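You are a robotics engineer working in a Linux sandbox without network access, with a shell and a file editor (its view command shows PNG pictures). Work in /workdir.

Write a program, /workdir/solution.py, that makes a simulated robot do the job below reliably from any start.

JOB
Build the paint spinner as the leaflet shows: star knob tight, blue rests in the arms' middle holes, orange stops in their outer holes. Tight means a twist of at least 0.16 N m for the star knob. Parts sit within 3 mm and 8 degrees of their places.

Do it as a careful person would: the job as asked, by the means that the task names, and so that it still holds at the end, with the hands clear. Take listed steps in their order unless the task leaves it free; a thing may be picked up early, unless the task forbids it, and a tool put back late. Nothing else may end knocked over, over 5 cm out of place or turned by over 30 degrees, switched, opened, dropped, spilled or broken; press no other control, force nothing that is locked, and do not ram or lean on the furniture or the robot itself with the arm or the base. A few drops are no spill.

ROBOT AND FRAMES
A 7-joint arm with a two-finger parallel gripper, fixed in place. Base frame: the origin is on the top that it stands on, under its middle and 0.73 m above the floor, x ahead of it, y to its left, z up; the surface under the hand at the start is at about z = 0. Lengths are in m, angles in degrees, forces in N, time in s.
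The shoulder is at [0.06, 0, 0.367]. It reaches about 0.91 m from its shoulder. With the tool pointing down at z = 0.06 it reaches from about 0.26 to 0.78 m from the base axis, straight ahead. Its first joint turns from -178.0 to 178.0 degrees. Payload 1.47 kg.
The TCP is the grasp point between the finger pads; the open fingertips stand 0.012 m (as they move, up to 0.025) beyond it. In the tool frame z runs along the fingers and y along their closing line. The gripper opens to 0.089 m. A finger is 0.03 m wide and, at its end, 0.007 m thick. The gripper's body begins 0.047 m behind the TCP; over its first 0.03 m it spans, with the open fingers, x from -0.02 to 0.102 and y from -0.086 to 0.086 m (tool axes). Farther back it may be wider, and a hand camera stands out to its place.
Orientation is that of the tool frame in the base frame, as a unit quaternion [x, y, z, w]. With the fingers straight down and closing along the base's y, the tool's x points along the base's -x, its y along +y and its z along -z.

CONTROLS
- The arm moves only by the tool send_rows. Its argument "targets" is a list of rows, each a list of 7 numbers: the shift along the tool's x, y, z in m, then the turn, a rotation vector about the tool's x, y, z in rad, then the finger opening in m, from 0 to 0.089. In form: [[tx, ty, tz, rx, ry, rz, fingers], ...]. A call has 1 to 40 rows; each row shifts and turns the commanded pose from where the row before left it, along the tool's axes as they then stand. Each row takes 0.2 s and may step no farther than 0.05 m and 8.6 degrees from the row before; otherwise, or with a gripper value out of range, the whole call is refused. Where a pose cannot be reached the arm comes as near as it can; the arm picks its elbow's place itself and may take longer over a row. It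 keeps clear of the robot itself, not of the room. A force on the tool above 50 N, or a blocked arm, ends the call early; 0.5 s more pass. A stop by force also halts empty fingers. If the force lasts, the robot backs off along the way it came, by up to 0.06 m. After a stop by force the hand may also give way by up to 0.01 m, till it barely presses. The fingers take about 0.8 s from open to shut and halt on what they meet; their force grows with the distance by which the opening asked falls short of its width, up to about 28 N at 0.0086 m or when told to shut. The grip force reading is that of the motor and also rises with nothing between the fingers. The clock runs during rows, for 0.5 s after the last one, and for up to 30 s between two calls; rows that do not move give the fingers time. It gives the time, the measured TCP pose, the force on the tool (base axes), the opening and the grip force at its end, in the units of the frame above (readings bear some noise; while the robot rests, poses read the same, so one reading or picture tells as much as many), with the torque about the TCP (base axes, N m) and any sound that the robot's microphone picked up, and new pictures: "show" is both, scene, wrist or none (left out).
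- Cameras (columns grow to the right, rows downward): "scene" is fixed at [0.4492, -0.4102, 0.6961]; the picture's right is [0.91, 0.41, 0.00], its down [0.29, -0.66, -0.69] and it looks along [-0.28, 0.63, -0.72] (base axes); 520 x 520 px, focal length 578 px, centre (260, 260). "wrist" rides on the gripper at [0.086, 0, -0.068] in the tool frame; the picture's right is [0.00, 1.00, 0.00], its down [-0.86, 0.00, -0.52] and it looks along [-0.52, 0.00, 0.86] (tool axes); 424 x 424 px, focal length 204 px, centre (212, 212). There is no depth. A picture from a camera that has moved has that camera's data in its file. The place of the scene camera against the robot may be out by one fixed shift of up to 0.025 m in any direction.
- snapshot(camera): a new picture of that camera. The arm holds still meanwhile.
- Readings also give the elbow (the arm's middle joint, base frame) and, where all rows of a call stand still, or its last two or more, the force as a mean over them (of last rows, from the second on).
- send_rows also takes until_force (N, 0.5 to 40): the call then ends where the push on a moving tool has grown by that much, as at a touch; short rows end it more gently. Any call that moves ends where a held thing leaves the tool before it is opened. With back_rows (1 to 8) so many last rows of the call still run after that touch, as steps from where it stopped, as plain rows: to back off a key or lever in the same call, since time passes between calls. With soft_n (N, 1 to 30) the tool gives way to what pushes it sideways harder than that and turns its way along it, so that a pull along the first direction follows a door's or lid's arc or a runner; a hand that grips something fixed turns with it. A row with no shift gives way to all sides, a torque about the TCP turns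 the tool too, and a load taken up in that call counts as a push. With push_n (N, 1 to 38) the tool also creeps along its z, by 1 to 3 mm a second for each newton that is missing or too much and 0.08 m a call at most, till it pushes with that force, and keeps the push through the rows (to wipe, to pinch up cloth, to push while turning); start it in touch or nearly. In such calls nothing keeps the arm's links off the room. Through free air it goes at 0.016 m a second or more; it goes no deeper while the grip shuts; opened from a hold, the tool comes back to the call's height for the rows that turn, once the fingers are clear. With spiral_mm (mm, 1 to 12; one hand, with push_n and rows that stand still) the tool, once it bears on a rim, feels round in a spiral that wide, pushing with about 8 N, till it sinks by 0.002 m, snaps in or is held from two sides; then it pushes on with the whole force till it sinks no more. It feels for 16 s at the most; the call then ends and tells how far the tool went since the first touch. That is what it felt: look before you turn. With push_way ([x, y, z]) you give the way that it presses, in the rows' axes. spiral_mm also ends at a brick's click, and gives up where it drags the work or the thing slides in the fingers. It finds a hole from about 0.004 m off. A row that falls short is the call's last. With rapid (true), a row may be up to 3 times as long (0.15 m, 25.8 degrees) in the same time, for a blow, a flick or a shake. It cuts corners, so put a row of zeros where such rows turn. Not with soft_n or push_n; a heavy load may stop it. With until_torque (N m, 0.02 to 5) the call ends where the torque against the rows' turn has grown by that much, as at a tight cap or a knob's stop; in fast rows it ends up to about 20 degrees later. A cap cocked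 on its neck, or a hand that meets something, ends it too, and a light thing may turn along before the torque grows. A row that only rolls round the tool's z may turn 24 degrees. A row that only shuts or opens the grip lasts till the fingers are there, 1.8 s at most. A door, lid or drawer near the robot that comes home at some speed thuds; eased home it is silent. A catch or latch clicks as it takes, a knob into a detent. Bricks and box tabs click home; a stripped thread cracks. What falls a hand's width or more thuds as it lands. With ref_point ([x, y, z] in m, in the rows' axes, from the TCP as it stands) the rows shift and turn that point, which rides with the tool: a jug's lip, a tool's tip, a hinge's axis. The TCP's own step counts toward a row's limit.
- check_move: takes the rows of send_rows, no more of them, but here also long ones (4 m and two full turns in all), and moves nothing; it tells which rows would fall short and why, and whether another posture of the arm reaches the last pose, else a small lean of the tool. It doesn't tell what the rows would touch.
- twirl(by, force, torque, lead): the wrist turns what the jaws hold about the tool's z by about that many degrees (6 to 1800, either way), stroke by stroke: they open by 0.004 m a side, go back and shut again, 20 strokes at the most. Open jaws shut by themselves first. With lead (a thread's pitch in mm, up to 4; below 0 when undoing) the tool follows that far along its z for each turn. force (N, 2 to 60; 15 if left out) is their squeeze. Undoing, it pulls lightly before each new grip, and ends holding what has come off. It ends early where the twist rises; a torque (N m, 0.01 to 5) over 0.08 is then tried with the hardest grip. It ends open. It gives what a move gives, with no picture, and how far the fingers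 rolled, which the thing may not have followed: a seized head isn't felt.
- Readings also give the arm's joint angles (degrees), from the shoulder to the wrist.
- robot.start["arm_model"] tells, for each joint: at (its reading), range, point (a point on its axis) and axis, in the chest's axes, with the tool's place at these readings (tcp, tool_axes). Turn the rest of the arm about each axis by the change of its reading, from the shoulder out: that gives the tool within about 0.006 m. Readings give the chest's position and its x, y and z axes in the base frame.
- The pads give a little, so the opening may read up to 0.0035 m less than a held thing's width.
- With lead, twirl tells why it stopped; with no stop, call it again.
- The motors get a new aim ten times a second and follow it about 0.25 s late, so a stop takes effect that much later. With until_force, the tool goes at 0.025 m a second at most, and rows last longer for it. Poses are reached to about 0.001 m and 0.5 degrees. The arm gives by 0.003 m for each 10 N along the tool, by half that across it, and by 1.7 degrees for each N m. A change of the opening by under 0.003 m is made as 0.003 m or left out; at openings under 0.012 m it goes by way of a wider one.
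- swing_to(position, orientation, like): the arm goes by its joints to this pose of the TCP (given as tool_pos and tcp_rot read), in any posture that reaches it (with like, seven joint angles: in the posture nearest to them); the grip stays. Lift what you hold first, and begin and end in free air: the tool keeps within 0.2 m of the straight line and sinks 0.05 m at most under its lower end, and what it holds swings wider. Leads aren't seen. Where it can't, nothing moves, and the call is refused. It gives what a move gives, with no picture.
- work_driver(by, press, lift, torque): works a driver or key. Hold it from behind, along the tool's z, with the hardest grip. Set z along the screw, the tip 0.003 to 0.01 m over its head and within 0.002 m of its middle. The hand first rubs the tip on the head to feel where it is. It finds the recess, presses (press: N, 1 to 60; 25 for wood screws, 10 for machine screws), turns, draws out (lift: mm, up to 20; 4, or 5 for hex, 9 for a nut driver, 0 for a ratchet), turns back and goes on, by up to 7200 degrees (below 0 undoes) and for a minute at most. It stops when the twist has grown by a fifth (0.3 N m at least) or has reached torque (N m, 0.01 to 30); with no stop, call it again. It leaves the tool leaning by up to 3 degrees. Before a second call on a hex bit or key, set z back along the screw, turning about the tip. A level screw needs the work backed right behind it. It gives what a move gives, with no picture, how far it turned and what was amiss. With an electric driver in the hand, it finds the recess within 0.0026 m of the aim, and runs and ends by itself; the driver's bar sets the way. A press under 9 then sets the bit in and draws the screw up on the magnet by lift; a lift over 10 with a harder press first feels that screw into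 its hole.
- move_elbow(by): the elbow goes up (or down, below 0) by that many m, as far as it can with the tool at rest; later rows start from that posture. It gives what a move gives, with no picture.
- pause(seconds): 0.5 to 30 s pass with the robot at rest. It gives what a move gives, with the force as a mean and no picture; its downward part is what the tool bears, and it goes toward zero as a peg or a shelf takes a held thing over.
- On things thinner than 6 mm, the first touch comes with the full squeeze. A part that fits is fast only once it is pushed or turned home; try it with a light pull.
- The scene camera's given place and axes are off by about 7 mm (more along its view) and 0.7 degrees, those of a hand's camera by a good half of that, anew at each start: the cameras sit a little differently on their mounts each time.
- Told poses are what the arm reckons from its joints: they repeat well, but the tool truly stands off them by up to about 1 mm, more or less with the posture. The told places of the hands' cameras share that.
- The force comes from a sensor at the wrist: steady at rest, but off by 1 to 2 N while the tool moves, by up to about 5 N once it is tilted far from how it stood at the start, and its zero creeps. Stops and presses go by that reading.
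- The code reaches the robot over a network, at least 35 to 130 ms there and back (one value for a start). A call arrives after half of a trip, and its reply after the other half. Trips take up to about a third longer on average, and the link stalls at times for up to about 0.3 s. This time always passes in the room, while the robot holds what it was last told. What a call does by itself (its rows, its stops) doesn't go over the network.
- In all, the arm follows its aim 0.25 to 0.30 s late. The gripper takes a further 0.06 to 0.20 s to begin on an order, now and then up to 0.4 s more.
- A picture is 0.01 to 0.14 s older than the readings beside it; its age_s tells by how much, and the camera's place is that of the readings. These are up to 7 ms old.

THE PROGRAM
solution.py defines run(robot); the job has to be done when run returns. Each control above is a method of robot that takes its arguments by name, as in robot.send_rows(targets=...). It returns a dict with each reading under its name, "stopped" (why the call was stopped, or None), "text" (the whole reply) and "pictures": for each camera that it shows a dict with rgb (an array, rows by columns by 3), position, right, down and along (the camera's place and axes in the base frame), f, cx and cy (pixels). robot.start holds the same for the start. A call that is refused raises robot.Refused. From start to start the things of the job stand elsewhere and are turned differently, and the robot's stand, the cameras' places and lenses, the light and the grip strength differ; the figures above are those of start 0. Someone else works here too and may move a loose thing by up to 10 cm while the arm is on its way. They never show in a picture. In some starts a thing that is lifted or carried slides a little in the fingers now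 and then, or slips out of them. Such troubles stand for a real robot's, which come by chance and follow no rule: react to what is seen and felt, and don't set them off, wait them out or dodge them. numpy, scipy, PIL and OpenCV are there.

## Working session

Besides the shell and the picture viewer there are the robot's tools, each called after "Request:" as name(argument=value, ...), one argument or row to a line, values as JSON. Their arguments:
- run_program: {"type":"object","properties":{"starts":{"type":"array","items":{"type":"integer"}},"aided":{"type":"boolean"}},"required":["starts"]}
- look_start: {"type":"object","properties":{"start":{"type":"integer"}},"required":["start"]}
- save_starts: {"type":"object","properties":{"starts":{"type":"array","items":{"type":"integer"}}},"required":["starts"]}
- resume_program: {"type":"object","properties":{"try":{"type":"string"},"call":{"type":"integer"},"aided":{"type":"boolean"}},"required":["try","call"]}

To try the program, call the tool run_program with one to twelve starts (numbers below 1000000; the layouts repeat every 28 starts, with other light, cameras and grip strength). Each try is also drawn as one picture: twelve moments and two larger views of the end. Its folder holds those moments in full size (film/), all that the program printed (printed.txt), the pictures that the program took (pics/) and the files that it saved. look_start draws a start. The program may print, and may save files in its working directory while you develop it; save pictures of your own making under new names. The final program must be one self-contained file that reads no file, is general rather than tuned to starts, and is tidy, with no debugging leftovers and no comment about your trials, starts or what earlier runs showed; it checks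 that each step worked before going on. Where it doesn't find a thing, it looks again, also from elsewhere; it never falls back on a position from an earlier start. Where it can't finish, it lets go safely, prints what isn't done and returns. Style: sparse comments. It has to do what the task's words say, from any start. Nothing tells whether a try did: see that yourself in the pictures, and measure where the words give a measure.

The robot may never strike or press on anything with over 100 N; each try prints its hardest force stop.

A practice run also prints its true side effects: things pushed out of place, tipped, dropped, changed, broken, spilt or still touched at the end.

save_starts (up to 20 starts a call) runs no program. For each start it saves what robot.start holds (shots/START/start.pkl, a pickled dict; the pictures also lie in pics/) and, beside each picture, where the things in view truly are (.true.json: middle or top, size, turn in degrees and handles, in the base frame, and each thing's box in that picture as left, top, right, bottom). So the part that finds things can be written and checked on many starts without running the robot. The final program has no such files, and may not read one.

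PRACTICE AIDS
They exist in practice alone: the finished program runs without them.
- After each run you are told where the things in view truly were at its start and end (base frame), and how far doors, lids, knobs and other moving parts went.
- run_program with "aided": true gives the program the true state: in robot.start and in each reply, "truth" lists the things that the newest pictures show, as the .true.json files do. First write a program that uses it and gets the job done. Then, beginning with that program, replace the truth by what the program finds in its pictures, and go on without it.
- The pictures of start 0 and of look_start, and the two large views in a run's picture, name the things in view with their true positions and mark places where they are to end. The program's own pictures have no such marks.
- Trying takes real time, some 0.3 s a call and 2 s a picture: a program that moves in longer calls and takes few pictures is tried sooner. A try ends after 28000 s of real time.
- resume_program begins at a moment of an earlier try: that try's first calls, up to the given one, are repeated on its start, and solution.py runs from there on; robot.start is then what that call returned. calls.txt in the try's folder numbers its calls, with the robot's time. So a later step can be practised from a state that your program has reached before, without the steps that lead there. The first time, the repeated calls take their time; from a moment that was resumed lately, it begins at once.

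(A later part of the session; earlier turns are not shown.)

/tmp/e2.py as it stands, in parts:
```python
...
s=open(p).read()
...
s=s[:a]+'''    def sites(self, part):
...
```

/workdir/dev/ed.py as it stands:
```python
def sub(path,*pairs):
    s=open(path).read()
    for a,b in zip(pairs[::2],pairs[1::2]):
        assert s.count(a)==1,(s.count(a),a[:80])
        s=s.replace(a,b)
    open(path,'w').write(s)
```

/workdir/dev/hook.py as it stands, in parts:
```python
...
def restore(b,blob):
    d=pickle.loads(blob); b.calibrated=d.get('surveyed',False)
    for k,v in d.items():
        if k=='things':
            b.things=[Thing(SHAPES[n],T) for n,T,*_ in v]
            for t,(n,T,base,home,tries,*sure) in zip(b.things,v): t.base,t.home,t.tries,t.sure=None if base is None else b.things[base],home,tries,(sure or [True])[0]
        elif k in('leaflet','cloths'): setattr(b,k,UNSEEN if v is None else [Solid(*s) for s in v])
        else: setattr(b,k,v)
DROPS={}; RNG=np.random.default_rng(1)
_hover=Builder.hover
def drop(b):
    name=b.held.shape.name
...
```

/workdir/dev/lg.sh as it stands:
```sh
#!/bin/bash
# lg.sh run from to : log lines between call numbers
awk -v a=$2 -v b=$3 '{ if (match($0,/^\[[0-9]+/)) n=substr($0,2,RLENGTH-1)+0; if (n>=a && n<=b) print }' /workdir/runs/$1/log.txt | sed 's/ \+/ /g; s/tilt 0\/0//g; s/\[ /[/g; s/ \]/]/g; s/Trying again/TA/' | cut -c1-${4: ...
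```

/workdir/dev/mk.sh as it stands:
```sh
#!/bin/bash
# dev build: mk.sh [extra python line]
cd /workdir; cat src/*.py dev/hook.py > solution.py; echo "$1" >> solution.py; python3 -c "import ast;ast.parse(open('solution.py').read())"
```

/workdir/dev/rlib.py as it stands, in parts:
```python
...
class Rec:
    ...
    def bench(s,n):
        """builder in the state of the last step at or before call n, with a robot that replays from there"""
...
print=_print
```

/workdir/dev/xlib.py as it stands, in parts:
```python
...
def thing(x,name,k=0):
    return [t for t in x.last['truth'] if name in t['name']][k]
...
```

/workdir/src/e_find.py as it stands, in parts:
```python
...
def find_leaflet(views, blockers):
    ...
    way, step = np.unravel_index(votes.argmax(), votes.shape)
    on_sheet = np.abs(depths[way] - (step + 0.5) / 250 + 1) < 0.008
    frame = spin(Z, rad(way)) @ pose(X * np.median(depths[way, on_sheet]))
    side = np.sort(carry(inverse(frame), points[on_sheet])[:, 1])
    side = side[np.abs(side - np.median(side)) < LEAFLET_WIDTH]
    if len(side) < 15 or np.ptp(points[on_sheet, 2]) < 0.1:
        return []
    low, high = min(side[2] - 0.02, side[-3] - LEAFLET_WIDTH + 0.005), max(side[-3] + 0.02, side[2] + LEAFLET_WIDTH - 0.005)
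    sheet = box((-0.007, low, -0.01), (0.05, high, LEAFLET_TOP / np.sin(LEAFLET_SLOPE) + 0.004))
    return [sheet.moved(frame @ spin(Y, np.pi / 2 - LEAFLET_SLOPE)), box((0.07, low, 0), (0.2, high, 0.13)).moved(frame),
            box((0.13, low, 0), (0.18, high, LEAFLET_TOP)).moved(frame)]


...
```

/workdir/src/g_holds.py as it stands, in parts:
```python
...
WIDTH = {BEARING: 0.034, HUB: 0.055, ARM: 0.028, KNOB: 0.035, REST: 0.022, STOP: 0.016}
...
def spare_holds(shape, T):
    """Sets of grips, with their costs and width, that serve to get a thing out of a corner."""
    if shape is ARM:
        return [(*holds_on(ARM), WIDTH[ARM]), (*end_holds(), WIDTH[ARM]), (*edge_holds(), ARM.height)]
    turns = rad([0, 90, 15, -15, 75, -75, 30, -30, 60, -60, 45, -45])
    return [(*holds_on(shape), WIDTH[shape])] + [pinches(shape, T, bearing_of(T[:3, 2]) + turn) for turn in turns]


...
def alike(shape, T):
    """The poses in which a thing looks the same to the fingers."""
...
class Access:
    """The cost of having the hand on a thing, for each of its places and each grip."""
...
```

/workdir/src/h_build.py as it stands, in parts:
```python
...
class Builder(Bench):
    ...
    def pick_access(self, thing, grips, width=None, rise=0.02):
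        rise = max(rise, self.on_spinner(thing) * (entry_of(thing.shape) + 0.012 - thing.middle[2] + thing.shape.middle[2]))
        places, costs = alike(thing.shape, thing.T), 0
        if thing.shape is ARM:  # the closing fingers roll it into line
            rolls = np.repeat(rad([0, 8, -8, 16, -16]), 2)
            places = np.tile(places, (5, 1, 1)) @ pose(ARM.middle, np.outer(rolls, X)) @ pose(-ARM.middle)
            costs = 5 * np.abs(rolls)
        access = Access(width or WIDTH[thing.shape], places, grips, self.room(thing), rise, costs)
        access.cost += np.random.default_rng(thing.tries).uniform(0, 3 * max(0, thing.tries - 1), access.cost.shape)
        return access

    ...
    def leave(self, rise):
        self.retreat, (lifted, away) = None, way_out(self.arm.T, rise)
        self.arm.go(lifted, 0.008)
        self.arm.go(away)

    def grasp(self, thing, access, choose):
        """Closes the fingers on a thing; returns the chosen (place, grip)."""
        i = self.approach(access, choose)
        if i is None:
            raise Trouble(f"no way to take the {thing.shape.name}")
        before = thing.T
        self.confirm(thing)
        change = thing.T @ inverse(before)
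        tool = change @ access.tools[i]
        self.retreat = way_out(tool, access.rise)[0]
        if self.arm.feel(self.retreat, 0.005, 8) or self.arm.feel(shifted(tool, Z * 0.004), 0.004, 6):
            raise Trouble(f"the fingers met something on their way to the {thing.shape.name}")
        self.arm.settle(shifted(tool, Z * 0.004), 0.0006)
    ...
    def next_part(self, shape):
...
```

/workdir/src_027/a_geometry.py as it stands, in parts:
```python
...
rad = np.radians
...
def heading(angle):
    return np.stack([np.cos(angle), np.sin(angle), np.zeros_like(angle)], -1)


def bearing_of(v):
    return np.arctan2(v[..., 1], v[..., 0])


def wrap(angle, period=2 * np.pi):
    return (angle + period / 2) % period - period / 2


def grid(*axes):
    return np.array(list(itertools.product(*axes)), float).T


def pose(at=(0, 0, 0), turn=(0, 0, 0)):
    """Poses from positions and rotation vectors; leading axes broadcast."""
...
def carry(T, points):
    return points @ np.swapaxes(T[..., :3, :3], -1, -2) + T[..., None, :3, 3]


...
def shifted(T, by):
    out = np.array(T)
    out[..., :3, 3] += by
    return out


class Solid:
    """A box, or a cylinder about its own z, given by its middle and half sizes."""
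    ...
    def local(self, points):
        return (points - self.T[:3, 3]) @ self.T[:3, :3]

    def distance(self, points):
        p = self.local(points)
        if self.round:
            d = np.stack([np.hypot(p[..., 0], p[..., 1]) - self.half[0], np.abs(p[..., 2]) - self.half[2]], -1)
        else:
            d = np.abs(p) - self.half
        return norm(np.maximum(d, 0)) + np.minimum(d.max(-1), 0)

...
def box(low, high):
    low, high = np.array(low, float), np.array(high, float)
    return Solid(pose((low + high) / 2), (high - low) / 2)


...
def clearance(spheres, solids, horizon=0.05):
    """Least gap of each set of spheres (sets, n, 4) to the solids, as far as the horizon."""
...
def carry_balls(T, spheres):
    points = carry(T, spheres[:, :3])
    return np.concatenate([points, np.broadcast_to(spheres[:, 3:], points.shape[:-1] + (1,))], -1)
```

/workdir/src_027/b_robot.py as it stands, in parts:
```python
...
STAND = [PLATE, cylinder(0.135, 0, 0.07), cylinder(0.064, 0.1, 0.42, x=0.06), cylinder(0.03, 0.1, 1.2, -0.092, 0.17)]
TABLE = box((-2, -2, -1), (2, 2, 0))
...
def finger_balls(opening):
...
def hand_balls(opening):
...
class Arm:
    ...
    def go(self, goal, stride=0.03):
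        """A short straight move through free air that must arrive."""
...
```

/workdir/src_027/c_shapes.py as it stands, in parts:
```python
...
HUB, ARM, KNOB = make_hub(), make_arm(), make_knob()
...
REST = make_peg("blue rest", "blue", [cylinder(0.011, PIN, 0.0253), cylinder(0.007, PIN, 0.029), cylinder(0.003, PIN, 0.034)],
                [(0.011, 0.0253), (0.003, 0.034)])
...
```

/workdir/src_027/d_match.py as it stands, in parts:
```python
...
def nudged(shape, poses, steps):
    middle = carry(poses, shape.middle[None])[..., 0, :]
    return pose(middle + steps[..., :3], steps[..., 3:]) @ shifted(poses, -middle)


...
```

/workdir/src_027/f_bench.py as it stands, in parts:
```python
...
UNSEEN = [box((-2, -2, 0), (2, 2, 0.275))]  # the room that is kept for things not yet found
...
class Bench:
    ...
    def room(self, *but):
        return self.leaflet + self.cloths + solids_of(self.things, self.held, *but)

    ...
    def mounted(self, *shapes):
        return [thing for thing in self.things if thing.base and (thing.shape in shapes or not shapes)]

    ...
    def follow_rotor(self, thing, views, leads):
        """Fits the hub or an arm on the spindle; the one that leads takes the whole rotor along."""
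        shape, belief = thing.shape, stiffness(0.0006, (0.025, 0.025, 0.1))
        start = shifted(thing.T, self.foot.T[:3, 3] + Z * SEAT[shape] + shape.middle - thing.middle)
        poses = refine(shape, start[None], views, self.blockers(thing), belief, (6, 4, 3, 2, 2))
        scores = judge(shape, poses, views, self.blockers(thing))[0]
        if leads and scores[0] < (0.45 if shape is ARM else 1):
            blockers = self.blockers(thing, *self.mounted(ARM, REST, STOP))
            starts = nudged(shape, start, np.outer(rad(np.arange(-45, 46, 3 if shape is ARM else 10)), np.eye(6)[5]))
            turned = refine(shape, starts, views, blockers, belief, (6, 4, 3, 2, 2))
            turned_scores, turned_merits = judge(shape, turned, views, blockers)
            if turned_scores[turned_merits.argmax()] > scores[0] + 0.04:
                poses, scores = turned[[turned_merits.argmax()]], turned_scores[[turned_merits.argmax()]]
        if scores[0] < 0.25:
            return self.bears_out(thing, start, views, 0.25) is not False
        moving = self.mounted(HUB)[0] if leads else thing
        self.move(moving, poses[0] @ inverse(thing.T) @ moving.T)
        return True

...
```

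```bash
cd /workdir; cat > dev/t39.py <<'E'
exec(open('dev/rlib.py').read())
for nm in sorted(os.listdir('runs')):
    if int(nm[:3]) not in (23,26,27): continue
    r=Rec(nm); b=r.bench(max(r.states))
    t=[t for _,_,rep in r.log if isinstance(rep,dict) for t in rep.get('truth') or [] if 'leaflet' in t['name']]
    if not t or not b.leaflet: continue
    t=t[0]; s=b.leaflet[0]; l=s.local(np.array(t['centre'])); n=s.T[:3,0]
    print(nm,'centre behind fitted face',round(1000*(l[0]+s.half[0]-0.007),1),'side',round(l[1]*1000),round(s.half[1]*1000),'yaw err',round(wrap(np.degrees(bearing_of(n))-90-t['yaw'],180),1),t['size'],t['tilt'])
r=Rec('028_start49'); b=r.bench(520); th=b.next_part(REST); s=b.leaflet[0]
print(th.middle*1000,s.distance(carry(th.T,REST.points)).min()*1000)
for g,c,w in spare_holds(REST,alike(REST,th.T)[0]):
    a=b.pick_access(th,g,w); T=a.tools[np.isfinite(a.cost)]
    F=carry_balls(T,np.r_[finger_balls(w),finger_balls(w+0.007)]); ok=(clearance(F,[TABLE])>0.0012)&(clearance(carry_balls(T,hand_balls(w+0.014)),b.room(th))>0.005)
    print(round(w*1000),len(g),round(1000*clearance(F,b.leaflet)[ok].max(initial=-1),1))
E
python3 dev/t39.py
```

```text
023_start16 centre behind fitted face 22.8 side -51 304 yaw err -1.0 [0.42, 0.193, 0.265] 0
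023_start19 centre behind fitted face 23.0 side -15 230 yaw err 0.0 [0.42, 0.193, 0.265] 0
023_start20 centre behind fitted face 24.3 side -34 249 yaw err -1.0 [0.42, 0.193, 0.265] 0
023_start22 centre behind fitted face 23.1 side 26 240 yaw err 1.0 [0.42, 0.193, 0.265] 0
023_start3 centre behind fitted face 24.1 side -37 251 yaw err -1.0 [0.42, 0.193, 0.265] 0
023_start4 centre behind fitted face 22.2 side -10 229 yaw err -1.0 [0.42, 0.193, 0.265] 0
023_start7 centre behind fitted face 24.1 side 1 253 yaw err 0.0 [0.42, 0.193, 0.265] 0
023_start9 centre behind fitted face 22.0 side -6 230 yaw err 0.0 [0.42, 0.193, 0.265] 0
026_start33 centre behind fitted face 22.8 side -14 232 yaw err -1.0 [0.42, 0.193, 0.265] 0
026_start34 centre behind fitted face 23.0 side 22 249 yaw err 0.0 [0.42, 0.193, 0.265] 0
026_start36 centre behind fitted face 22.6 side 8 249 yaw err -1.0 [0.42, 0.193, 0.265] 0
026_start38 centre behind fitted face 24.0 side 37 252 yaw err 2.0 [0.42, 0.193, 0.265] 0
026_start39 centre behind fitted face 20.8 side -5 260 yaw err -1.0 [0.42, 0.193, 0.265] 0
026_start40 centre behind fitted face 21.5 side 7 231 yaw err -1.0 [0.42, 0.193, 0.265] 0
026_start43 centre behind fitted face 24.3 side -12 231 yaw err 0.0 [0.42, 0.193, 0.265] 0
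026_start45 centre behind fitted face 20.1 side 6 257 yaw err 1.0 [0.42, 0.193, 0.265] 0
026_start46 centre behind fitted face 23.2 side -11 228 yaw err -1.0 [0.42, 0.193, 0.265] 0
026_start49 centre behind fitted face 24.3 side 21 262 yaw err 0.0 [0.42, 0.193, 0.265] 0
027_start28 centre behind fitted face 20.1 side 18 232 yaw err 0.0 [0.42, 0.193, 0.265] 0
027_start30 centre behind fitted face 24.9 side 37 253 yaw err 0.0 [0.42, 0.193, 0.265] 0
027_start52 centre behind fitted face 20.0 side 3 218 yaw err 0.0 [0.42, 0.193, 0.265] 0
027_start53 centre behind fitted face 21.8 side 20 234 yaw err 0.0 [0.42, 0.193, 0.265] 0
027_start54 centre behind fitted face 21.4 side -15 230 yaw err 0.0 [0.42, 0.193, 0.265] 0
027_start55 centre behind fitted face 24.5 side 34 280 yaw err 1.0 [0.42, 0.193, 0.265] 0
[334.7 301.9  11.3] -0.9885388377135971
22 569 -3.7
22 330 -3.5
34 330 0.3
24 230 -3.3
24 230 -1000.0
34 240 0.6
34 240 -2.8
26 280 -2.0
26 280 -1000.0
32 138 -1.1
32 138 -7.2
28 108 -3.9
28 108 -7.2
```

```bash
cd /workdir; python3 - <<'E'
exec(open('dev/ed.py').read())
sub('src/e_find.py','box((-0.007, low, -0.01)','box((-0.003, low, -0.01)')
sub('src/h_build.py','''        access = Access(width or WIDTH[thing.shape], places, grips, self.room(thing), rise, costs)
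''','''        solids = [solid for solid in self.room(thing) if not (thing.cornered and solid in self.cloths)]
        access = Access(width or WIDTH[thing.shape], places, grips, solids, rise, costs)
''')
sub('dev/hook.py',"        else: setattr(b,k,v)\n","""        else: setattr(b,k,v)
    if b.leaflet and b.leaflet is not UNSEEN and b.leaflet[0].half[0]>0.028:
        s=b.leaflet[0]; b.leaflet[0]=Solid(s.T@pose(X*0.002),s.half-X*0.002)
""")
E
dev/mk.sh "RESUME=('026_start49',376); STOP_AT=440"
```

```text
(no output)
```

Request:
resume_program(
  try="026_start49",
  call=376,
  aided=true,
)

```text
start 49: the program ran to its end; ended at 905 s after 113 calls; force stops 0; side effects: none; picture: runs/029_start49/film.png
truly, at the start (base frame, m): spinner foot middle [0.226, 0.184, 0.043], turned -45.0 degrees; spinner hub middle [0.087, 0.309, 0.024], turned -39.0 degrees; spinner arm middle [0.008, 0.417, 0.015], turned 50.0 degrees; spinner arm middle [0.041, 0.359, 0.015], turned 51.0 degrees; blue canvas rest middle [0.299, -0.02, 0.027], turned -43.0 degrees; blue canvas rest middle [0.332, 0.015, 0.027], turned -43.0 degrees; blue canvas rest middle [0.365, 0.05, 0.027], turned -43.0 degrees; blue canvas rest middle [0.469, 0.026, 0.017], turned -92.0 degrees; orange canvas stop middle [0.335, -0.055, 0.034], turned -43.0 degrees; orange canvas stop middle [0.368, -0.02, 0.034], turned -43.0 degrees; orange canvas stop middle [0.401, 0.015, 0.034], turned -43.0 degrees; orange canvas stop middle [0.434, 0.05, 0.034], turned -43.0 degrees; star knob middle [0.164, 0.429, 0.02], turned 173.0 degrees; peg board middle [0.366, 0.015, 0.011], turned -43.0 degrees; spinner leaflet middle [0.441, 0.353, 0.133], turned -44.0 degrees; red tea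 towel middle [0.56, -0.097, 0.019], its own corners [[0.561, -0.046, 0.001], [0.475, -0.085, 0.024], [0.479, -0.14, 0.003], [0.655, -0.185, 0.001]], 33% lying open
truly, at the end (base frame, m): spinner foot middle [0.213, 0.232, 0.043], turned -45.0 degrees; thrust bearing middle [0.214, 0.232, 0.031], turned -83.0 degrees; spinner hub middle [0.213, 0.232, 0.052], turned -106.0 degrees; spinner arm middle [0.213, 0.232, 0.065], turned 75.0 degrees; spinner arm middle [0.213, 0.232, 0.065], turned -16.0 degrees; blue canvas rest middle [0.234, 0.309, 0.077], turned 37.0 degrees; blue canvas rest middle [0.29, 0.211, 0.077], turned -51.0 degrees; blue canvas rest middle [0.136, 0.253, 0.077], turned 119.0 degrees; blue canvas rest middle [0.192, 0.155, 0.077], turned -52.0 degrees; orange canvas stop middle [0.336, -0.055, 0.034], turned -43.0 degrees; orange canvas stop middle [0.368, -0.02, 0.034], turned -43.0 degrees; orange canvas stop middle [0.401, 0.015, 0.034], turned -43.0 degrees; orange canvas stop middle [0.434, 0.05, 0.034], turned -43.0 degrees; star knob middle [0.213, 0.232, 0.085], turned 147.0 degrees; peg board middle [0.367, 0.014, 0.011], turned -43.0 degrees; spinner leaflet middle [0.441, 0.353, 0.133], turned -44.0 degrees
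Trying again: no way to take the blue rest
END calls 489 pictures 106
```

```bash
cd /workdir; dev/lg.sh 029_start49 376 530 170 | head -60; dev/mk.sh "RESUME=('027_start30',177); STOP_AT=300"
```

```text
[381 730s] identify blue rest 2 0.52 err [-1.1 -0.1 0.3] tilt 89/90 true [336. 302. 11.]
[384 736s] identify blue rest 3 0.53 err [-1. -0.2 -0.2] tilt 90/90 true [336. 302. 11.]
>>> TA: no way to take the blue rest
[388 744s] spinner 2 True err [-0.3 -0.3 0.8] |err [-0.8 0.1 1.1] tilt 179/0 yaw 89.6|err [-0.7 0.2 0.4]  yaw -0.3
[392 747s] confirm err [-0.5 -0.6 0.7]  true [248. 222. 43.]
[397 754s] grasp foot tool az 75 lean 0 side -0 grip [0.3 0. 107.4] pitch -0.1 w 0.0338
[402 765s] slid [-37.2 10. 0.] 0 err [-35.1 9.5 0.7]  true [248. 222. 43.]
[406 770s] spinner 2 True err [-0.7 0.2 0.5] |err [-1.4 0.4 0.4] tilt 180/0 yaw 89.8|err [-0.9 -0. 0.] tilt 1/0 yaw 0.3
[410 775s] confirm err [-0.5 0.3 0.6] tilt 1/0 yaw 0.2 true [213. 232. 65.]
[414 783s] grasp arm tool az 65 lean -9 side -0 grip [45.4 0. 21.1] pitch -8.0 w 0.0281
[418 790s] turned rotor 10 [0.6, 0.8, -0.1] err [-2.5 0.7 -1.1] tilt 1/0 yaw 9.8 true [214. 232. 52.]
[422 794s] spinner 2 True err [-0.2 -0.5 0.7] |err [-0.8 -0.1 0.6] tilt 180/0 yaw 89.6|err [-0.7 -0.4 0.7]  yaw 0.4
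[427 803s] identify blue rest 2 0.53 err [-1.5 -0.3 1.2] tilt 93/90 true [336. 302. 11.]
[430 809s] identify blue rest 3 0.50 err [-1.3 -0.2 0.8] tilt 93/90 true [336. 302. 11.]
>>> TA: no way to take the blue rest
[435 818s] identify blue rest 2 0.51 err [-0.8 0. 0.3] tilt 91/90 true [336. 302. 11.]
[438 824s] identify blue rest 3 0.49 err [-0.9 -0. -0.] tilt 91/90 true [336. 302. 11.]
[443 836s] confirm err [-0.7 -0.2 -0.1] tilt 91/90 true [336. 302. 11.]
[448 843s] grasp blue rest tool az -145 lean -0 side -0 grip [3.8 14.7 21.9] pitch -91.3 w 0.0277
[459 862s] put down tool az 66 lean -1 side -0 grip [3.8 14.7 21.9] pitch -91.3 w 0.0356
[459 862s] brought out blue rest
[463 868s] identify blue rest 2 0.58 err [-0.6 -0.7 1.1] tilt 90/90 true [80. 414. 19.]
[465 871s] identify blue rest 3 0.60 err [-0.7 -0.5 0.8] tilt 89/90 true [80. 414. 19.]
[469 875s] confirm err [-0.4 -0.5 0.6] tilt 89/90 true [80. 414. 19.]
[473 882s] grasp blue rest tool az 24 lean 14 side 0 grip [31.4 0. 27.8] pitch -75.0 w 0.0216
[481 894s] in hand 0.48 err [0.3 0.2 1.1] tilt 0/1 tool az -44 lean -75 side -0 grip [31. -0.1 28.] pitch -75.5 w 0.0216
[481 894s] spinner 1 True err [-0.3 1.4 1.3] |err [-0.5 1.4 2.1] tilt 178/0 yaw 89.9|err [-0.6 0.9 1.3] tilt 2/0 yaw 1.0
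[485 901s] lower True -0.9 [0.0, -0.1, 0.9] [-0. 0. 0.]
[489 905s] spinner 1 True err [0.3 1.2 1.7] |err [0.1 1.1 0.9] tilt 179/0 yaw -89.1|err [0. 0.9 1.1] tilt 2/0 yaw 0.1
[489 905s] seat blue rest 0.4 0.61 err [0.7 0.3 1.4] tilt 2/0 true [192. 155. 77.]
[489 905s] MOUNTED blue rest
>>> END calls 489 pictures 106
```

Request:
resume_program(
  try="027_start30",
  call=177,
  aided=true,
)

```text
start 30: the program ran to its end; ended at 520 s after 142 calls; force stops 0; side effects: none; picture: runs/030_start30/film.png
truly, at the start (base frame, m): spinner foot middle [0.226, 0.184, 0.043], turned -45.0 degrees; thrust bearing middle [0.023, 0.27, 0.013], turned -55.0 degrees; spinner hub middle [0.111, 0.316, 0.024], turned -22.0 degrees; spinner arm middle [0.024, 0.425, 0.015], turned 35.0 degrees; spinner arm middle [0.056, 0.379, 0.015], turned 35.0 degrees; blue canvas rest middle [0.252, -0.025, 0.017], turned 80.0 degrees; blue canvas rest middle [0.33, 0.018, 0.027], turned -45.0 degrees; blue canvas rest middle [0.363, 0.052, 0.027], turned -45.0 degrees; blue canvas rest middle [0.361, 0.108, 0.017], turned 159.0 degrees; orange canvas stop middle [0.331, -0.051, 0.034], turned -45.0 degrees; orange canvas stop middle [0.365, -0.017, 0.034], turned -45.0 degrees; orange canvas stop middle [0.399, 0.017, 0.034], turned -45.0 degrees; orange canvas stop middle [0.457, 0.11, 0.008], turned 135.0 degrees; star knob middle [0.216, 0.376, 0.02], turned -70.0 degrees; spinner leaflet middle [0.385, 0.43, 0.133], turned -46.0 degrees
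truly, at the end (base frame, m): spinner foot middle [0.245, 0.218, 0.043], turned -45.0 degrees; spinner hub middle [0.245, 0.217, 0.052], turned -124.0 degrees; spinner arm middle [0.245, 0.217, 0.065], turned -35.0 degrees; spinner arm middle [0.107, 0.362, 0.015], turned 65.0 degrees; blue canvas rest middle [0.252, -0.025, 0.017], turned 80.0 degrees; blue canvas rest middle [0.33, 0.018, 0.027], turned -45.0 degrees; blue canvas rest middle [0.363, 0.052, 0.027], turned -45.0 degrees; blue canvas rest middle [0.361, 0.108, 0.017], turned 159.0 degrees; orange canvas stop middle [0.331, -0.051, 0.034], turned -45.0 degrees; orange canvas stop middle [0.365, -0.017, 0.034], turned -45.0 degrees; orange canvas stop middle [0.399, 0.017, 0.034], turned -45.0 degrees; orange canvas stop middle [0.457, 0.11, 0.008], turned 135.0 degrees; star knob middle [0.216, 0.376, 0.02], turned -70.0 degrees; peg board middle [0.364, 0.018, 0.011], turned -45.0 degrees; spinner leaflet middle [0.385, 0.43, 0.133], turned -46.0 degrees; spinner parts board middle [0.063, 0.369, 0.004], turned -55.0 degrees
Trying again: the foot is not where it was
END calls 319 pictures 95
```

```bash
cd /workdir; dev/lg.sh 030_start30 177 530 170 | head -60
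```

```text
[191 305s] spinner 7 True err [-0.2 -0.3 1.3] |err [-0.3 -0.6 0.7]  yaw -0.6
[196 318s] spinner 2 True err [-0.5 -1.2 0.1] |err [-0.7 -0.8 -0.] tilt 1/0 yaw -0.4
[200 325s] spinner 4 True err [-0.5 -1.2 0.] |err [-0.8 -0.8 0.]  yaw -0.5
[200 325s] inspected 0 0
[200 325s] stock {} leaflet 3 cloths 7
[204 342s] spinner 2 True err [-0.2 -1. 0.2] |err [-0.5 -0.7 0.5]  yaw -0.4
[208 346s] confirm err [-0.9 -0.8 0.3]  yaw -0.4 true [245. 218. 65.]
[212 354s] grasp arm tool az 48 lean -0 side -0 grip [45.2 -0. 27.6] pitch 0.0 w 0.0279
[216 361s] turned rotor 15 [0.2, 0.4, 0.2] err [-0.5 -0.6 0.]  yaw 15.3 true [245. 218. 52.]
[220 367s] spinner 2 True err [-0.4 -0.9 0.2] |err [-0.5 -0.6 0.]  yaw 0.1
[224 376s] identify arm 2 0.69 err [-0.7 -0.7 0.1] tilt 145/144 yaw -0.4 true [211. 299. 13.]
[226 380s] identify arm 3 0.71 err [-0.6 -0.7 0.5] tilt 145/144 yaw -0.5 true [211. 299. 13.]
[230 386s] confirm err [-0.7 -0.7 0.6] tilt 145/144 yaw -0.5 true [211. 299. 13.]
[234 393s] grasp arm tool az 21 lean -0 side 19 grip [45. 0. 14.6] pitch 180.0 w 0.0296
[240 400s] in hand 0.64 err [0.1 -0.5 0.5] tilt 179/175 yaw 0.1 tool az -28 lean 0 side 0 grip [45.6 -0.5 17.6] pitch -178.4 w 0.0283
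[240 400s] spinner 1 False err [-0.4 -0.9 0.2] |err [-0.6 0.4 0.]  yaw -82.9
[245 407s] spinner 2 False err [-0.6 -1.1 0.4] |err [-0.8 0.2 0.2]  yaw -82.9
[245 407s] spinner 1 False err [-0.8 -1. 0.1] |err [-1. 0.3 -0.1]  yaw -82.9
[249 412s] spinner 2 False err [-0.2 -1. 1.1] |err [-0.3 0.3 0.9]  yaw -82.9
[249 412s] spinner 1 False err [0.2 -1.6 0.5] |err [0.1 -0.4 0.2]  yaw -82.9
[253 418s] spinner 2 False err [-0.5 -0.8 1.] |err [-0.7 0.5 0.8]  yaw -82.9
[253 418s] spinner 1 False err [-2.1 -0.5 0.] |err [-2.2 0.8 -0.2]  yaw -82.9
>>> TA: the foot is not where it was
[263 435s] put down tool az 65 lean 2 side -0 grip [45.6 -0.5 17.6] pitch -178.4 w 0.0356
[279 452s] spinner 8 False err [-0.3 -1.4 0.2] |err [-0.5 -0.1 -0.]  yaw -82.9
[284 465s] spinner 2 False err [-0.2 -0.8 0.2] |err [-0.3 0.5 -0.]  yaw -82.9
[284 465s] spinner 1 False err [0.1 -0.5 0.] |err [-0.1 0.8 -0.2]  yaw -82.9
[288 472s] spinner 2 False err [-0.4 -0.9 0.1] |err [-0.6 0.4 -0.2]  yaw -82.9
[288 472s] spinner 1 False err [-0.6 -1.1 -0.] |err [-0.8 0.2 -0.3]  yaw -82.9
[292 478s] spinner 2 False err [0.1 -1.3 0.1] |err [-0.1 -0. -0.1]  yaw -82.9
[292 478s] spinner 1 False err [0.5 -1.3 -0.1] |err [0.3 -0. -0.4]  yaw -82.9
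>>> TA: the foot is not where it was
[306 494s] spinner 7 False err [-0.3 -0.7 0.4] |err [-0.5 0.5 0.2]  yaw -82.9
[311 508s] spinner 2 False err [-0.3 -1.1 0.1] |err [-0.5 0.2 -0.1]  yaw -82.9
[311 508s] spinner 1 False err [-0.1 -0.9 0.1] |err [-0.3 0.4 -0.1]  yaw -82.9
[315 514s] spinner 2 False err [-0.3 -1.4 0.2] |err [-0.5 -0.1 -0.1]  yaw -82.9
[315 514s] spinner 1 False err [-0.4 -1.5 0.1] |err [-0.6 -0.3 -0.1]  yaw -82.9
[319 520s] spinner 2 False err [-0.7 -1.3 -0.] |err [-0.8 0. -0.2]  yaw -82.9
[319 520s] spinner 1 False err [-1.1 -0.9 -0.1] |err [-1.3 0.4 -0.4]  yaw -82.9
>>> TA: the foot is not where it was
>>> END calls 319 pictures 95
```

```bash
cd /workdir; python3 - <<'E'
exec(open('dev/ed.py').read())
sub('src/h_build.py','''        self.arm.go(lifted, 0.008)
        self.arm.go(away)
''','''        self.arm.go(lifted, 0.008)
        if self.held and self.held.shape is ARM and (shift := self.way_aside()).any():
            self.arm.go(shifted(lifted, shift), 0.008)
            away = shifted(away, shift)
        self.arm.go(away)

    def way_aside(self):
        """The shortest level shift that takes the load out from under whatever overhangs it."""
        far, way = np.c_[[0, 0], grid((0.025, 0.05, 0.08, 0.12), rad(np.arange(0, 360, 30)))]
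        shifts = far[:, None] * heading(way)
        path = np.r_[np.linspace(0 * shifts, shifts, 6), np.linspace(shifts, shifts + 0.1 * Z, 8)]
        spheres = np.r_[finger_balls(self.width), hand_balls(self.width), self.arm.load]
        gaps = clearance(carry_balls(pose(path.reshape(-1, 3)) @ self.arm.T, spheres), STAND + self.room(), 0.005)
        return shifts[np.argmax(gaps.reshape(len(path), -1).min(0) - 0.03 * far)]
''')
sub('src/f_bench.py','''            starts = nudged(shape, start, np.outer(rad(np.arange(-45, 46, 3 if shape is ARM else 10)), np.eye(6)[5]))
''','''            span = 90 if len(self.mounted(ARM)) == 1 else 45
            starts = nudged(shape, start, np.outer(rad(np.arange(-span, span + 1, 3 if shape is ARM else 10)), np.eye(6)[5]))
''')
E
dev/mk.sh "RESUME=('027_start30',177); STOP_AT=260"
```

```text
(no output)
```

Request:
resume_program(
  try="027_start30",
  call=177,
  aided=true,
)

```text
start 30: the program ran to its end; ended at 459 s after 100 calls; force stops 0; side effects: none; picture: runs/031_start30/film.png
truly, at the start (base frame, m): spinner foot middle [0.226, 0.184, 0.043], turned -45.0 degrees; thrust bearing middle [0.023, 0.27, 0.013], turned -55.0 degrees; spinner hub middle [0.111, 0.316, 0.024], turned -22.0 degrees; spinner arm middle [0.024, 0.425, 0.015], turned 35.0 degrees; spinner arm middle [0.056, 0.379, 0.015], turned 35.0 degrees; blue canvas rest middle [0.252, -0.025, 0.017], turned 80.0 degrees; blue canvas rest middle [0.33, 0.018, 0.027], turned -45.0 degrees; blue canvas rest middle [0.363, 0.052, 0.027], turned -45.0 degrees; blue canvas rest middle [0.361, 0.108, 0.017], turned 159.0 degrees; orange canvas stop middle [0.331, -0.051, 0.034], turned -45.0 degrees; orange canvas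 stop middle [0.365, -0.017, 0.034], turned -45.0 degrees; orange canvas stop middle [0.399, 0.017, 0.034], turned -45.0 degrees; orange canvas stop middle [0.457, 0.11, 0.008], turned 135.0 degrees; star knob middle [0.216, 0.376, 0.02], turned -70.0 degrees; spinner leaflet middle [0.385, 0.43, 0.133], turned -46.0 degrees
truly, at the end (base frame, m): spinner foot middle [0.245, 0.218, 0.043], turned -45.0 degrees; spinner hub middle [0.245, 0.218, 0.052], turned -27.0 degrees; spinner arm middle [0.244, 0.218, 0.065], turned 63.0 degrees; spinner arm middle [0.245, 0.218, 0.065], turned -27.0 degrees; blue canvas rest middle [0.252, -0.025, 0.017], turned 80.0 degrees; blue canvas rest middle [0.33, 0.018, 0.027], turned -45.0 degrees; blue canvas rest middle [0.363, 0.052, 0.027], turned -45.0 degrees; blue canvas rest middle [0.361, 0.108, 0.017], turned 159.0 degrees; orange canvas stop middle [0.331, -0.051, 0.034], turned -45.0 degrees; orange canvas stop middle [0.365, -0.017, 0.034], turned -45.0 degrees; orange canvas stop middle [0.399, 0.017, 0.034], turned -45.0 degrees; orange canvas stop middle [0.457, 0.11, 0.008], turned 135.0 degrees; star knob middle [0.216, 0.376, 0.02], turned -70.0 degrees; spinner leaflet middle [0.385, 0.43, 0.133], turned -46.0 degrees; peg board middle [0.364, 0.018, 0.011], turned -45.0 degrees; spinner parts board middle [0.063, 0.369, 0.004], turned -55.0 degrees
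END calls 277 pictures 67
```

```bash
cd /workdir; dev/lg.sh 031_start30 216 530 170 | head -30
```

```text
[217 366s] turned rotor 15 [0.0, 0.6, 0.1] err [-0.3 -0.8 -0.4] tilt 1/0 yaw 15.7 true [245. 218. 52.]
[221 371s] spinner 2 True err [-0.4 -0.9 0.] |err [-0.8 -0.5 0.1] tilt 1/0 yaw 0.3
[225 381s] identify arm 2 0.70 err [-0.7 -0.5 0.1] tilt 145/144 yaw -0.4 true [211. 299. 13.]
[227 384s] identify arm 3 0.72 err [-0.7 -0.5 0.3] tilt 145/144 yaw -0.4 true [211. 299. 13.]
[231 390s] confirm err [-0.6 -0.7 0.6] tilt 145/144 yaw -0.6 true [211. 299. 13.]
[235 397s] grasp arm tool az 21 lean -1 side 19 grip [45.1 0. 15.7] pitch 180.0 w 0.0296
[247 415s] put down tool az 65 lean -0 side 0 grip [45.1 0. 15.7] pitch 180.0 w 0.0376
[251 421s] identify arm 2 0.71 err [-0.3 -0.8 0.6] tilt 180/180 yaw -0.1 true [108. 361. 15.]
[255 426s] confirm err [-0.3 -0.8 0.7] tilt 180/180 yaw -0.1 true [108. 361. 15.]
[259 433s] grasp arm tool az 65 lean -0 side 0 grip [44.8 0. 13.2] pitch 180.0 w 0.0279
[266 441s] in hand 0.67 err [-0.4 -0.2 0.6] tilt 180/180 yaw -0.0 tool az -28 lean -0 side -0 grip [45.2 0. 13.2] pitch 179.6 w 0.0279
[266 441s] spinner 1 True err [-0.3 -1. 0.3] |err [-0.4 -0.4 0.5]  yaw 0.5
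[270 450s] lower True -0.1 [0.6, 0.4, 0.4] [-0. 0. 0.]
[277 459s] spinner 2 True err [-0.5 -1.2 0.2] |err [0.2 -0.9 0.7]  yaw 0.4
[277 459s] seat arm -0.3 0.66 err [0.1 -1. -0.1] tilt 180/0 yaw 89.9 true [244. 218. 65.]
[277 459s] MOUNTED arm
>>> END calls 277 pictures 67
```

```bash
cd /workdir; cat > dev/brief.sh <<'E'
#!/bin/bash
# brief.sh run : the notable lines
grep -E "DROPPED|>>>|MOUNTED|stock|put down|brought|turned|slid|REFUSED|stop " /workdir/runs/$1/log.txt | grep -v "test drop" | grep -vE "^\[[0-9]+ [0-9]+s\]  (identify|grasp|seat)" | sed -E 's/ +/ /g; s/Trying again/TA/; s/ (tool az|leaflet|err).*//; s/^\[([0-9]+) [0-9]+s\]/\1/; s/MOUNTED/M/; s/blue rest/rest/; s/orange stop/stop/; s/star knob/knob/; s/>>> //' | cut -c1-${2:-90} | uniq -c | sed -E 's/^ +1 //; s/^ +([0-9]+) /\1x /' | tr '\n' ';'; echo
E
chmod +x dev/brief.sh; dev/mk.sh "DROPS={'blue rest':1,'arm':2,'hub':1,'bearing':1,'star knob':1,'orange stop':1}; STOP_AT=1800; DROP_FROM=0.3"
```

```text
(no output)
```

Request:
run_program(
  starts=[29,37,41,42,44,51],
  aided=true,
)

```text
start 29: the program ran to its end; ended at 1040 s after 614 calls; force stops 0; side effects: none; picture: runs/032_start29/film.png
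truly, at the start (base frame, m): spinner foot middle [0.226, 0.184, 0.043], turned -45.0 degrees; spinner hub middle [0.079, 0.328, 0.024], turned -41.0 degrees; spinner arm middle [-0.008, 0.416, 0.015], turned 49.0 degrees; spinner arm middle [0.035, 0.379, 0.015], turned 49.0 degrees; blue canvas rest middle [0.303, -0.011, 0.027], turned -44.0 degrees; blue canvas rest middle [0.336, 0.023, 0.027], turned -44.0 degrees; blue canvas rest middle [0.37, 0.058, 0.027], turned -44.0 degrees; blue canvas rest middle [0.383, 0.126, 0.017], turned -47.0 degrees; orange canvas stop middle [0.339, -0.046, 0.034], turned -44.0 degrees; orange canvas stop middle [0.372, -0.012, 0.034], turned -44.0 degrees; orange canvas stop middle [0.406, 0.023, 0.034], turned -44.0 degrees; orange canvas stop middle [0.439, 0.057, 0.034], turned -44.0 degrees; star knob middle [0.162, 0.409, 0.02], turned 4.0 degrees; red tea towel middle [0.56, -0.097, 0.019], its own corners [[0.561, -0.046, 0.001], [0.475, -0.085, 0.024], [0.479, -0.14, 0.003], [0.655, -0.185, 0.001]], 33% lying open; peg board middle [0.371, 0.023, 0.011], turned -44.0 degrees
truly, at the end (base frame, m): spinner foot middle [0.247, 0.221, 0.043], turned -45.0 degrees; spinner hub middle [0.246, 0.221, 0.052], turned 158.0 degrees; spinner arm middle [0.247, 0.221, 0.065], turned -21.0 degrees; spinner arm middle [0.247, 0.221, 0.065], turned 69.0 degrees; blue canvas rest middle [0.303, -0.011, 0.027], turned -44.0 degrees; blue canvas rest middle [0.336, 0.023, 0.027], turned -44.0 degrees; blue canvas rest middle [0.37, 0.058, 0.027], turned -44.0 degrees; blue canvas rest middle [0.383, 0.126, 0.017], turned -47.0 degrees; orange canvas stop middle [0.339, -0.046, 0.034], turned -44.0 degrees; orange canvas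 stop middle [0.372, -0.012, 0.034], turned -44.0 degrees; orange canvas stop middle [0.406, 0.023, 0.034], turned -44.0 degrees; orange canvas stop middle [0.439, 0.057, 0.034], turned -44.0 degrees; star knob middle [0.177, 0.361, 0.016], turned 107.0 degrees; spinner parts board middle [0.043, 0.373, 0.004], turned -40.0 degrees; spinner leaflet middle [0.466, 0.337, 0.133], turned -43.0 degrees; yellow t-shirt middle [-0.036, 0.584, 0.03], its own corners (two of the hem, then the upper outer ends) [[-0.081, 0.587, 0.007], [-0.062, 0.563, 0.001], [0.011, 0.493, 0.001], [-0.003, 0.667, 0.001]], the middle of its top edge [0.001, 0.571, 0.002], 22% lying open
Trying again: test drop
Trying again: the fingers met something on their way to the arm
Trying again: no way to take the arm
Trying again: no way to put the star knob down
Not mounted: 1 star knob, 4 blue rest, 4 orange stop.
END calls 614 pictures 145

start 37: the program ran to its end; ended at 904 s after 304 calls; force stops 0; side effects: none; picture: runs/032_start37/film.png
truly, at the start (base frame, m): spinner foot middle [0.226, 0.184, 0.043], turned -45.0 degrees; thrust bearing middle [0.136, 0.351, 0.013], turned 7.0 degrees; spinner hub middle [0.093, 0.303, 0.024], turned -43.0 degrees; spinner arm middle [0.004, 0.436, 0.014], turned -129.0 degrees; spinner arm middle [0.051, 0.356, 0.015], turned 47.0 degrees; blue canvas rest middle [0.278, -0.059, 0.017], turned 1.0 degrees; blue canvas rest middle [0.325, 0.025, 0.027], turned -49.0 degrees; blue canvas rest middle [0.361, 0.057, 0.027], turned -49.0 degrees; blue canvas rest middle [0.397, 0.088, 0.027], turned -49.0 degrees; orange canvas stop middle [0.321, -0.044, 0.034], turned -49.0 degrees; orange canvas stop middle [0.357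, -0.012, 0.034], turned -49.0 degrees; orange canvas stop middle [0.394, 0.019, 0.034], turned -49.0 degrees; orange canvas stop middle [0.44, 0.078, 0.032], turned -129.0 degrees; star knob middle [0.184, 0.398, 0.02], turned -133.0 degrees; peg board middle [0.359, 0.022, 0.011], turned -49.0 degrees; red tea towel middle [0.56, -0.097, 0.019], its own corners [[0.561, -0.046, 0.001], [0.475, -0.085, 0.024], [0.479, -0.14, 0.003], [0.655, -0.185, 0.001]], 33% lying open
truly, at the end (base frame, m): spinner foot middle [0.269, 0.196, 0.043], turned -45.0 degrees; spinner hub middle [0.093, 0.303, 0.024], turned -43.0 degrees; spinner arm middle [0.004, 0.436, 0.014], turned -129.0 degrees; spinner arm middle [0.051, 0.356, 0.015], turned 47.0 degrees; blue canvas rest middle [0.278, -0.059, 0.017], turned 1.0 degrees; blue canvas rest middle [0.325, 0.025, 0.027], turned -49.0 degrees; blue canvas rest middle [0.361, 0.057, 0.027], turned -49.0 degrees; blue canvas rest middle [0.397, 0.088, 0.027], turned -49.0 degrees; orange canvas stop middle [0.321, -0.044, 0.034], turned -49.0 degrees; orange canvas stop middle [0.357, -0.012, 0.034], turned -49.0 degrees; orange canvas stop middle [0.394, 0.019, 0.034], turned -49.0 degrees; orange canvas stop middle [0.44, 0.078, 0.032], turned -129.0 degrees; star knob middle [0.184, 0.398, 0.02], turned -133.0 degrees; spinner parts board middle [0.06, 0.348, 0.004], turned -43.0 degrees; yellow t-shirt middle [-0.054, 0.575, 0.031], its own corners (two of the hem, then the upper outer ends) [[-0.084, 0.589, 0.009], [-0.071, 0.566, 0.001], [-0.073, 0.472, 0.001], [-0.002, 0.664, 0.002]], the middle of its top edge [-0.011, 0.556, 0.002], 21% lying open; spinner leaflet middle [0.408, 0.409, 0.133], turned -52.0 degrees
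Trying again: test drop
Trying again: no way to take the bearing
Not mounted: 1 bearing, 1 hub, 2 arm, 1 star knob, 4 blue rest, 4 orange stop.
END calls 304 pictures 127

start 41: the program ran to its end; ended at 1203 s after 728 calls; force stops 0; side effects: none; picture: runs/032_start41/film.png
truly, at the start (base frame, m): spinner foot middle [0.438, -0.028, 0.043], turned -45.0 degrees; thrust bearing middle [0.247, 0.052, 0.013], turned -45.0 degrees; spinner hub middle [0.317, 0.099, 0.024], turned -149.0 degrees; spinner arm middle [0.251, 0.253, 0.015], turned -139.0 degrees; spinner arm middle [0.261, 0.165, 0.015], turned 45.0 degrees; blue canvas rest middle [0.477, -0.218, 0.025], turned -112.0 degrees; blue canvas rest middle [0.542, -0.194, 0.027], turned -45.0 degrees; blue canvas rest middle [0.576, -0.16, 0.027], turned -45.0 degrees; blue canvas rest middle [0.585, -0.08, 0.014], turned -99.0 degrees; orange canvas stop middle [0.543, -0.263, 0.034], turned -45.0 degrees; orange canvas stop middle [0.577, -0.229, 0.034], turned -45.0 degrees; orange canvas stop middle [0.611, -0.195, 0.034], turned -45.0 degrees; orange canvas stop middle [0.645, -0.161, 0.034], turned -45.0 degrees; star knob middle [0.429, 0.225, 0.017], turned 137.0 degrees; peg board middle [0.576, -0.194, 0.011], turned -45.0 degrees; red tea towel middle [0.772, -0.309, 0.019], its own corners [[0.773, -0.258, 0.001], [0.687, -0.297, 0.024], [0.691, -0.352, 0.003], [0.867, -0.397, 0.001]], 33% lying open
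truly, at the end (base frame, m): spinner foot middle [0.438, -0.028, 0.043], turned -45.0 degrees; spinner hub middle [0.438, -0.028, 0.052], turned 6.0 degrees; spinner arm middle [0.438, -0.028, 0.065], turned -175.0 degrees; spinner arm middle [0.438, -0.028, 0.065], turned 95.0 degrees; blue canvas rest middle [0.477, -0.218, 0.025], turned -112.0 degrees; blue canvas rest middle [0.542, -0.194, 0.027], turned -45.0 degrees; blue canvas rest middle [0.576, -0.16, 0.027], turned -45.0 degrees; blue canvas rest middle [0.585, -0.08, 0.014], turned -99.0 degrees; orange canvas stop middle [0.543, -0.263, 0.034], turned -45.0 degrees; orange canvas stop middle [0.577, -0.229, 0.034], turned -45.0 degrees; orange canvas stop middle [0.611, -0.195, 0.034], turned -45.0 degrees; orange canvas stop middle [0.645, -0.161, 0.034], turned -45.0 degrees; star knob middle [0.487, 0.272, 0.012], turned 140.0 degrees; spinner parts board middle [0.269, 0.157, 0.004], turned -45.0 degrees; spinner leaflet middle [0.704, 0.145, 0.133], turned -49.0 degrees; yellow t-shirt middle [0.159, 0.363, 0.031], its own corners (two of the hem, then the upper outer ends) [[0.128, 0.377, 0.009], [0.141, 0.354, 0.001], [0.139, 0.26, 0.001], [0.21, 0.452, 0.002]], the middle of its top edge [0.202, 0.344, 0.002], 21% lying open
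Trying again: test drop
Trying again: the hub is not where it was
Trying again: a hub is missing
Trying again: no way to stand the arm on its end
Trying again: the arm stopped on its way: the held thing left the tool; the commanded pose is now the measured one
Trying again: no way to take the star knob
Not mounted: 1 star knob, 4 blue rest, 4 orange stop.
END calls 728 pictures 224

start 42: the program ran to its end; ended at 2599 s after 1597 calls; force stops 0; side effects: none; picture: runs/032_start42/film.png
truly, at the start (base frame, m): spinner foot middle [0.226, 0.184, 0.043], turned -45.0 degrees; thrust bearing middle [0.181, 0.445, 0.011], turned 157.0 degrees; spinner hub middle [0.07, 0.334, 0.024], turned -44.0 degrees; spinner arm middle [-0.011, 0.427, 0.015], turned 46.0 degrees; spinner arm middle [0.029, 0.388, 0.015], turned 46.0 degrees; blue canvas rest middle [0.243, -0.023, 0.017], turned -94.0 degrees; blue canvas rest middle [0.33, 0.018, 0.027], turned -45.0 degrees; blue canvas rest middle [0.445, 0.004, 0.017], turned -78.0 degrees; blue canvas rest middle [0.397, 0.086, 0.027], turned -45.0 degrees; orange canvas stop middle [0.331, -0.051, 0.034], turned -45.0 degrees; orange canvas stop middle [0.365, -0.017, 0.034], turned -45.0 degrees; orange canvas stop middle [0.399, 0.017, 0.034], turned -45.0 degrees; orange canvas stop middle [0.455, 0.091, 0.01], turned -48.0 degrees; star knob middle [0.134, 0.398, 0.02], turned -44.0 degrees; spinner leaflet middle [0.477, 0.33, 0.133], turned -55.0 degrees
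truly, at the end (base frame, m): spinner foot middle [0.256, 0.213, 0.043], turned -45.0 degrees; spinner hub middle [0.256, 0.213, 0.052], turned -119.0 degrees; spinner arm middle [0.255, 0.214, 0.065], turned 151.0 degrees; spinner arm middle [0.256, 0.214, 0.065], turned 60.0 degrees; blue canvas rest middle [0.295, 0.283, 0.077], turned -61.0 degrees; blue canvas rest middle [0.186, 0.253, 0.077], turned 118.0 degrees; blue canvas rest middle [0.325, 0.175, 0.077], turned 90.0 degrees; blue canvas rest middle [0.217, 0.144, 0.077], turned -6.0 degrees; orange canvas stop middle [0.351, 0.16, 0.084], turned -78.0 degrees; orange canvas stop middle [0.16, 0.268, 0.084], turned 103.0 degrees; orange canvas stop middle [0.202, 0.118, 0.084], turned 14.0 degrees; orange canvas stop middle [0.31, 0.309, 0.084], turned -130.0 degrees; star knob middle [0.256, 0.213, 0.085], turned -56.0 degrees; peg board middle [0.364, 0.018, 0.011], turned -45.0 degrees; spinner leaflet middle [0.477, 0.33, 0.133], turned -55.0 degrees; red tea towel middle [0.56, -0.097, 0.019], its own corners [[0.561, -0.046, 0.001], [0.475, -0.085, 0.024], [0.479, -0.14, 0.003], [0.655, -0.185, 0.001]], 33% lying open
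Trying again: test drop
Trying again: no way to stand the arm on its end
Trying again: no grip serves to mount the arm
The paint spinner is built.
END calls 1597 pictures 301

start 44: the program ran to its end; ended at 2241 s after 1278 calls; force stops 0; side effects: none; picture: runs/032_start44/film.png
truly, at the start (base frame, m): spinner foot middle [0.33, 0.29, 0.043], turned 0.0 degrees; thrust bearing middle [0.125, 0.445, 0.013], turned -93.0 degrees; spinner hub middle [0.19, 0.329, 0.022], turned -147.0 degrees; spinner arm middle [0.019, 0.324, 0.015], turned 87.0 degrees; spinner arm middle [0.074, 0.321, 0.015], turned 87.0 degrees; blue canvas rest middle [0.611, 0.189, 0.017], turned -15.0 degrees; blue canvas rest middle [0.52, 0.246, 0.027], turned 0.0 degrees; blue canvas rest middle [0.52, 0.294, 0.027], turned 0.0 degrees; blue canvas rest middle [0.48, 0.36, 0.017], turned 52.0 degrees; orange canvas stop middle [0.57, 0.198, 0.034], turned 0.0 degrees; orange canvas stop middle [0.57, 0.246, 0.034], turned 0.0 degrees; orange canvas stop middle [0.57, 0.294, 0.034], turned 0.0 degrees; orange canvas stop middle [0.57, 0.342, 0.034], turned 0.0 degrees; star knob middle [0.246, 0.421, 0.012], turned 176.0 degrees; spinner parts board middle [0.086, 0.32, 0.004], turned -3.0 degrees; spinner leaflet middle [0.427, 0.599, 0.133], turned 2.0 degrees
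truly, at the end (base frame, m): spinner foot middle [0.33, 0.29, 0.043], turned 0.0 degrees; spinner hub middle [0.33, 0.29, 0.052], turned -158.0 degrees; spinner arm middle [0.33, 0.29, 0.065], turned 112.0 degrees; spinner arm middle [0.33, 0.29, 0.065], turned 22.0 degrees; blue canvas rest middle [0.257, 0.26, 0.077], turned -180.0 degrees; blue canvas rest middle [0.301, 0.364, 0.077], turned 84.0 degrees; blue canvas rest middle [0.404, 0.32, 0.077], turned -7.0 degrees; blue canvas rest middle [0.36, 0.216, 0.077], turned 146.0 degrees; orange canvas stop middle [0.372, 0.188, 0.084], turned 158.0 degrees; orange canvas stop middle [0.229, 0.249, 0.084], turned -38.0 degrees; orange canvas stop middle [0.289, 0.391, 0.084], turned 70.0 degrees; orange canvas stop middle [0.432, 0.331, 0.084], turned -21.0 degrees; star knob middle [0.33, 0.29, 0.085], turned 79.0 degrees; peg board middle [0.545, 0.27, 0.011], turned 0.0 degrees; spinner parts board middle [0.086, 0.32, 0.004], turned -3.0 degrees; spinner leaflet middle [0.427, 0.599, 0.133], turned 2.0 degrees
Trying again: test drop
Trying again: no way to put the star knob down
Trying again: the star knob is not where it was
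Trying again: no way to take the blue rest
The paint spinner is built.
END calls 1278 pictures 387

start 51: the program ran to its end; ended at 1993 s after 1266 calls; force stops 0; side effects: none; picture: runs/032_start51/film.png
truly, at the start (base frame, m): spinner foot middle [0.226, 0.184, 0.043], turned -45.0 degrees; thrust bearing middle [0.107, 0.296, 0.013], turned 42.0 degrees; spinner hub middle [0.215, 0.427, 0.022], turned -27.0 degrees; spinner arm middle [0.014, 0.453, 0.013], turned -135.0 degrees; spinner arm middle [0.059, 0.373, 0.015], turned 45.0 degrees; blue canvas rest middle [0.261, -0.031, 0.017], turned -79.0 degrees; blue canvas rest middle [0.33, 0.018, 0.027], turned -45.0 degrees; blue canvas rest middle [0.461, 0.042, 0.025], turned 130.0 degrees; blue canvas rest middle [0.432, 0.102, 0.017], turned 155.0 degrees; orange canvas stop middle [0.331, -0.051, 0.034], turned -45.0 degrees; orange canvas stop middle [0.365, -0.017, 0.034], turned -45.0 degrees; orange canvas stop middle [0.399, 0.017, 0.034], turned -45.0 degrees; orange canvas stop middle [0.372, 0.12, 0.024], turned -168.0 degrees; star knob middle [0.163, 0.381, 0.02], turned -45.0 degrees; spinner leaflet middle [0.458, 0.395, 0.133], turned -45.0 degrees
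truly, at the end (base frame, m): spinner foot middle [0.247, 0.221, 0.043], turned -45.0 degrees; spinner hub middle [0.247, 0.221, 0.052], turned -114.0 degrees; spinner arm middle [0.247, 0.221, 0.065], turned 65.0 degrees; spinner arm middle [0.247, 0.221, 0.065], turned -24.0 degrees; blue canvas rest middle [0.214, 0.149, 0.077], turned 73.0 degrees; blue canvas rest middle [0.174, 0.254, 0.077], turned -57.0 degrees; blue canvas rest middle [0.28, 0.294, 0.077], turned -152.0 degrees; blue canvas rest middle [0.319, 0.188, 0.077], turned 84.0 degrees; orange canvas stop middle [0.347, 0.176, 0.084], turned -62.0 degrees; orange canvas stop middle [0.147, 0.266, 0.084], turned 117.0 degrees; orange canvas stop middle [0.202, 0.121, 0.084], turned 23.0 degrees; orange canvas stop middle [0.293, 0.321, 0.084], turned -22.0 degrees; star knob middle [0.247, 0.221, 0.085], turned -113.0 degrees; spinner leaflet middle [0.458, 0.395, 0.133], turned -45.0 degrees; spinner parts board middle [0.067, 0.364, 0.004], turned -45.0 degrees; peg board middle [0.364, 0.018, 0.011], turned -45.0 degrees
Trying again: test drop
Trying again: the blue rest is not where it was
Trying again: no way to bring the blue rest to its seat
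The paint spinner is built.
END calls 1266 pictures 263
```

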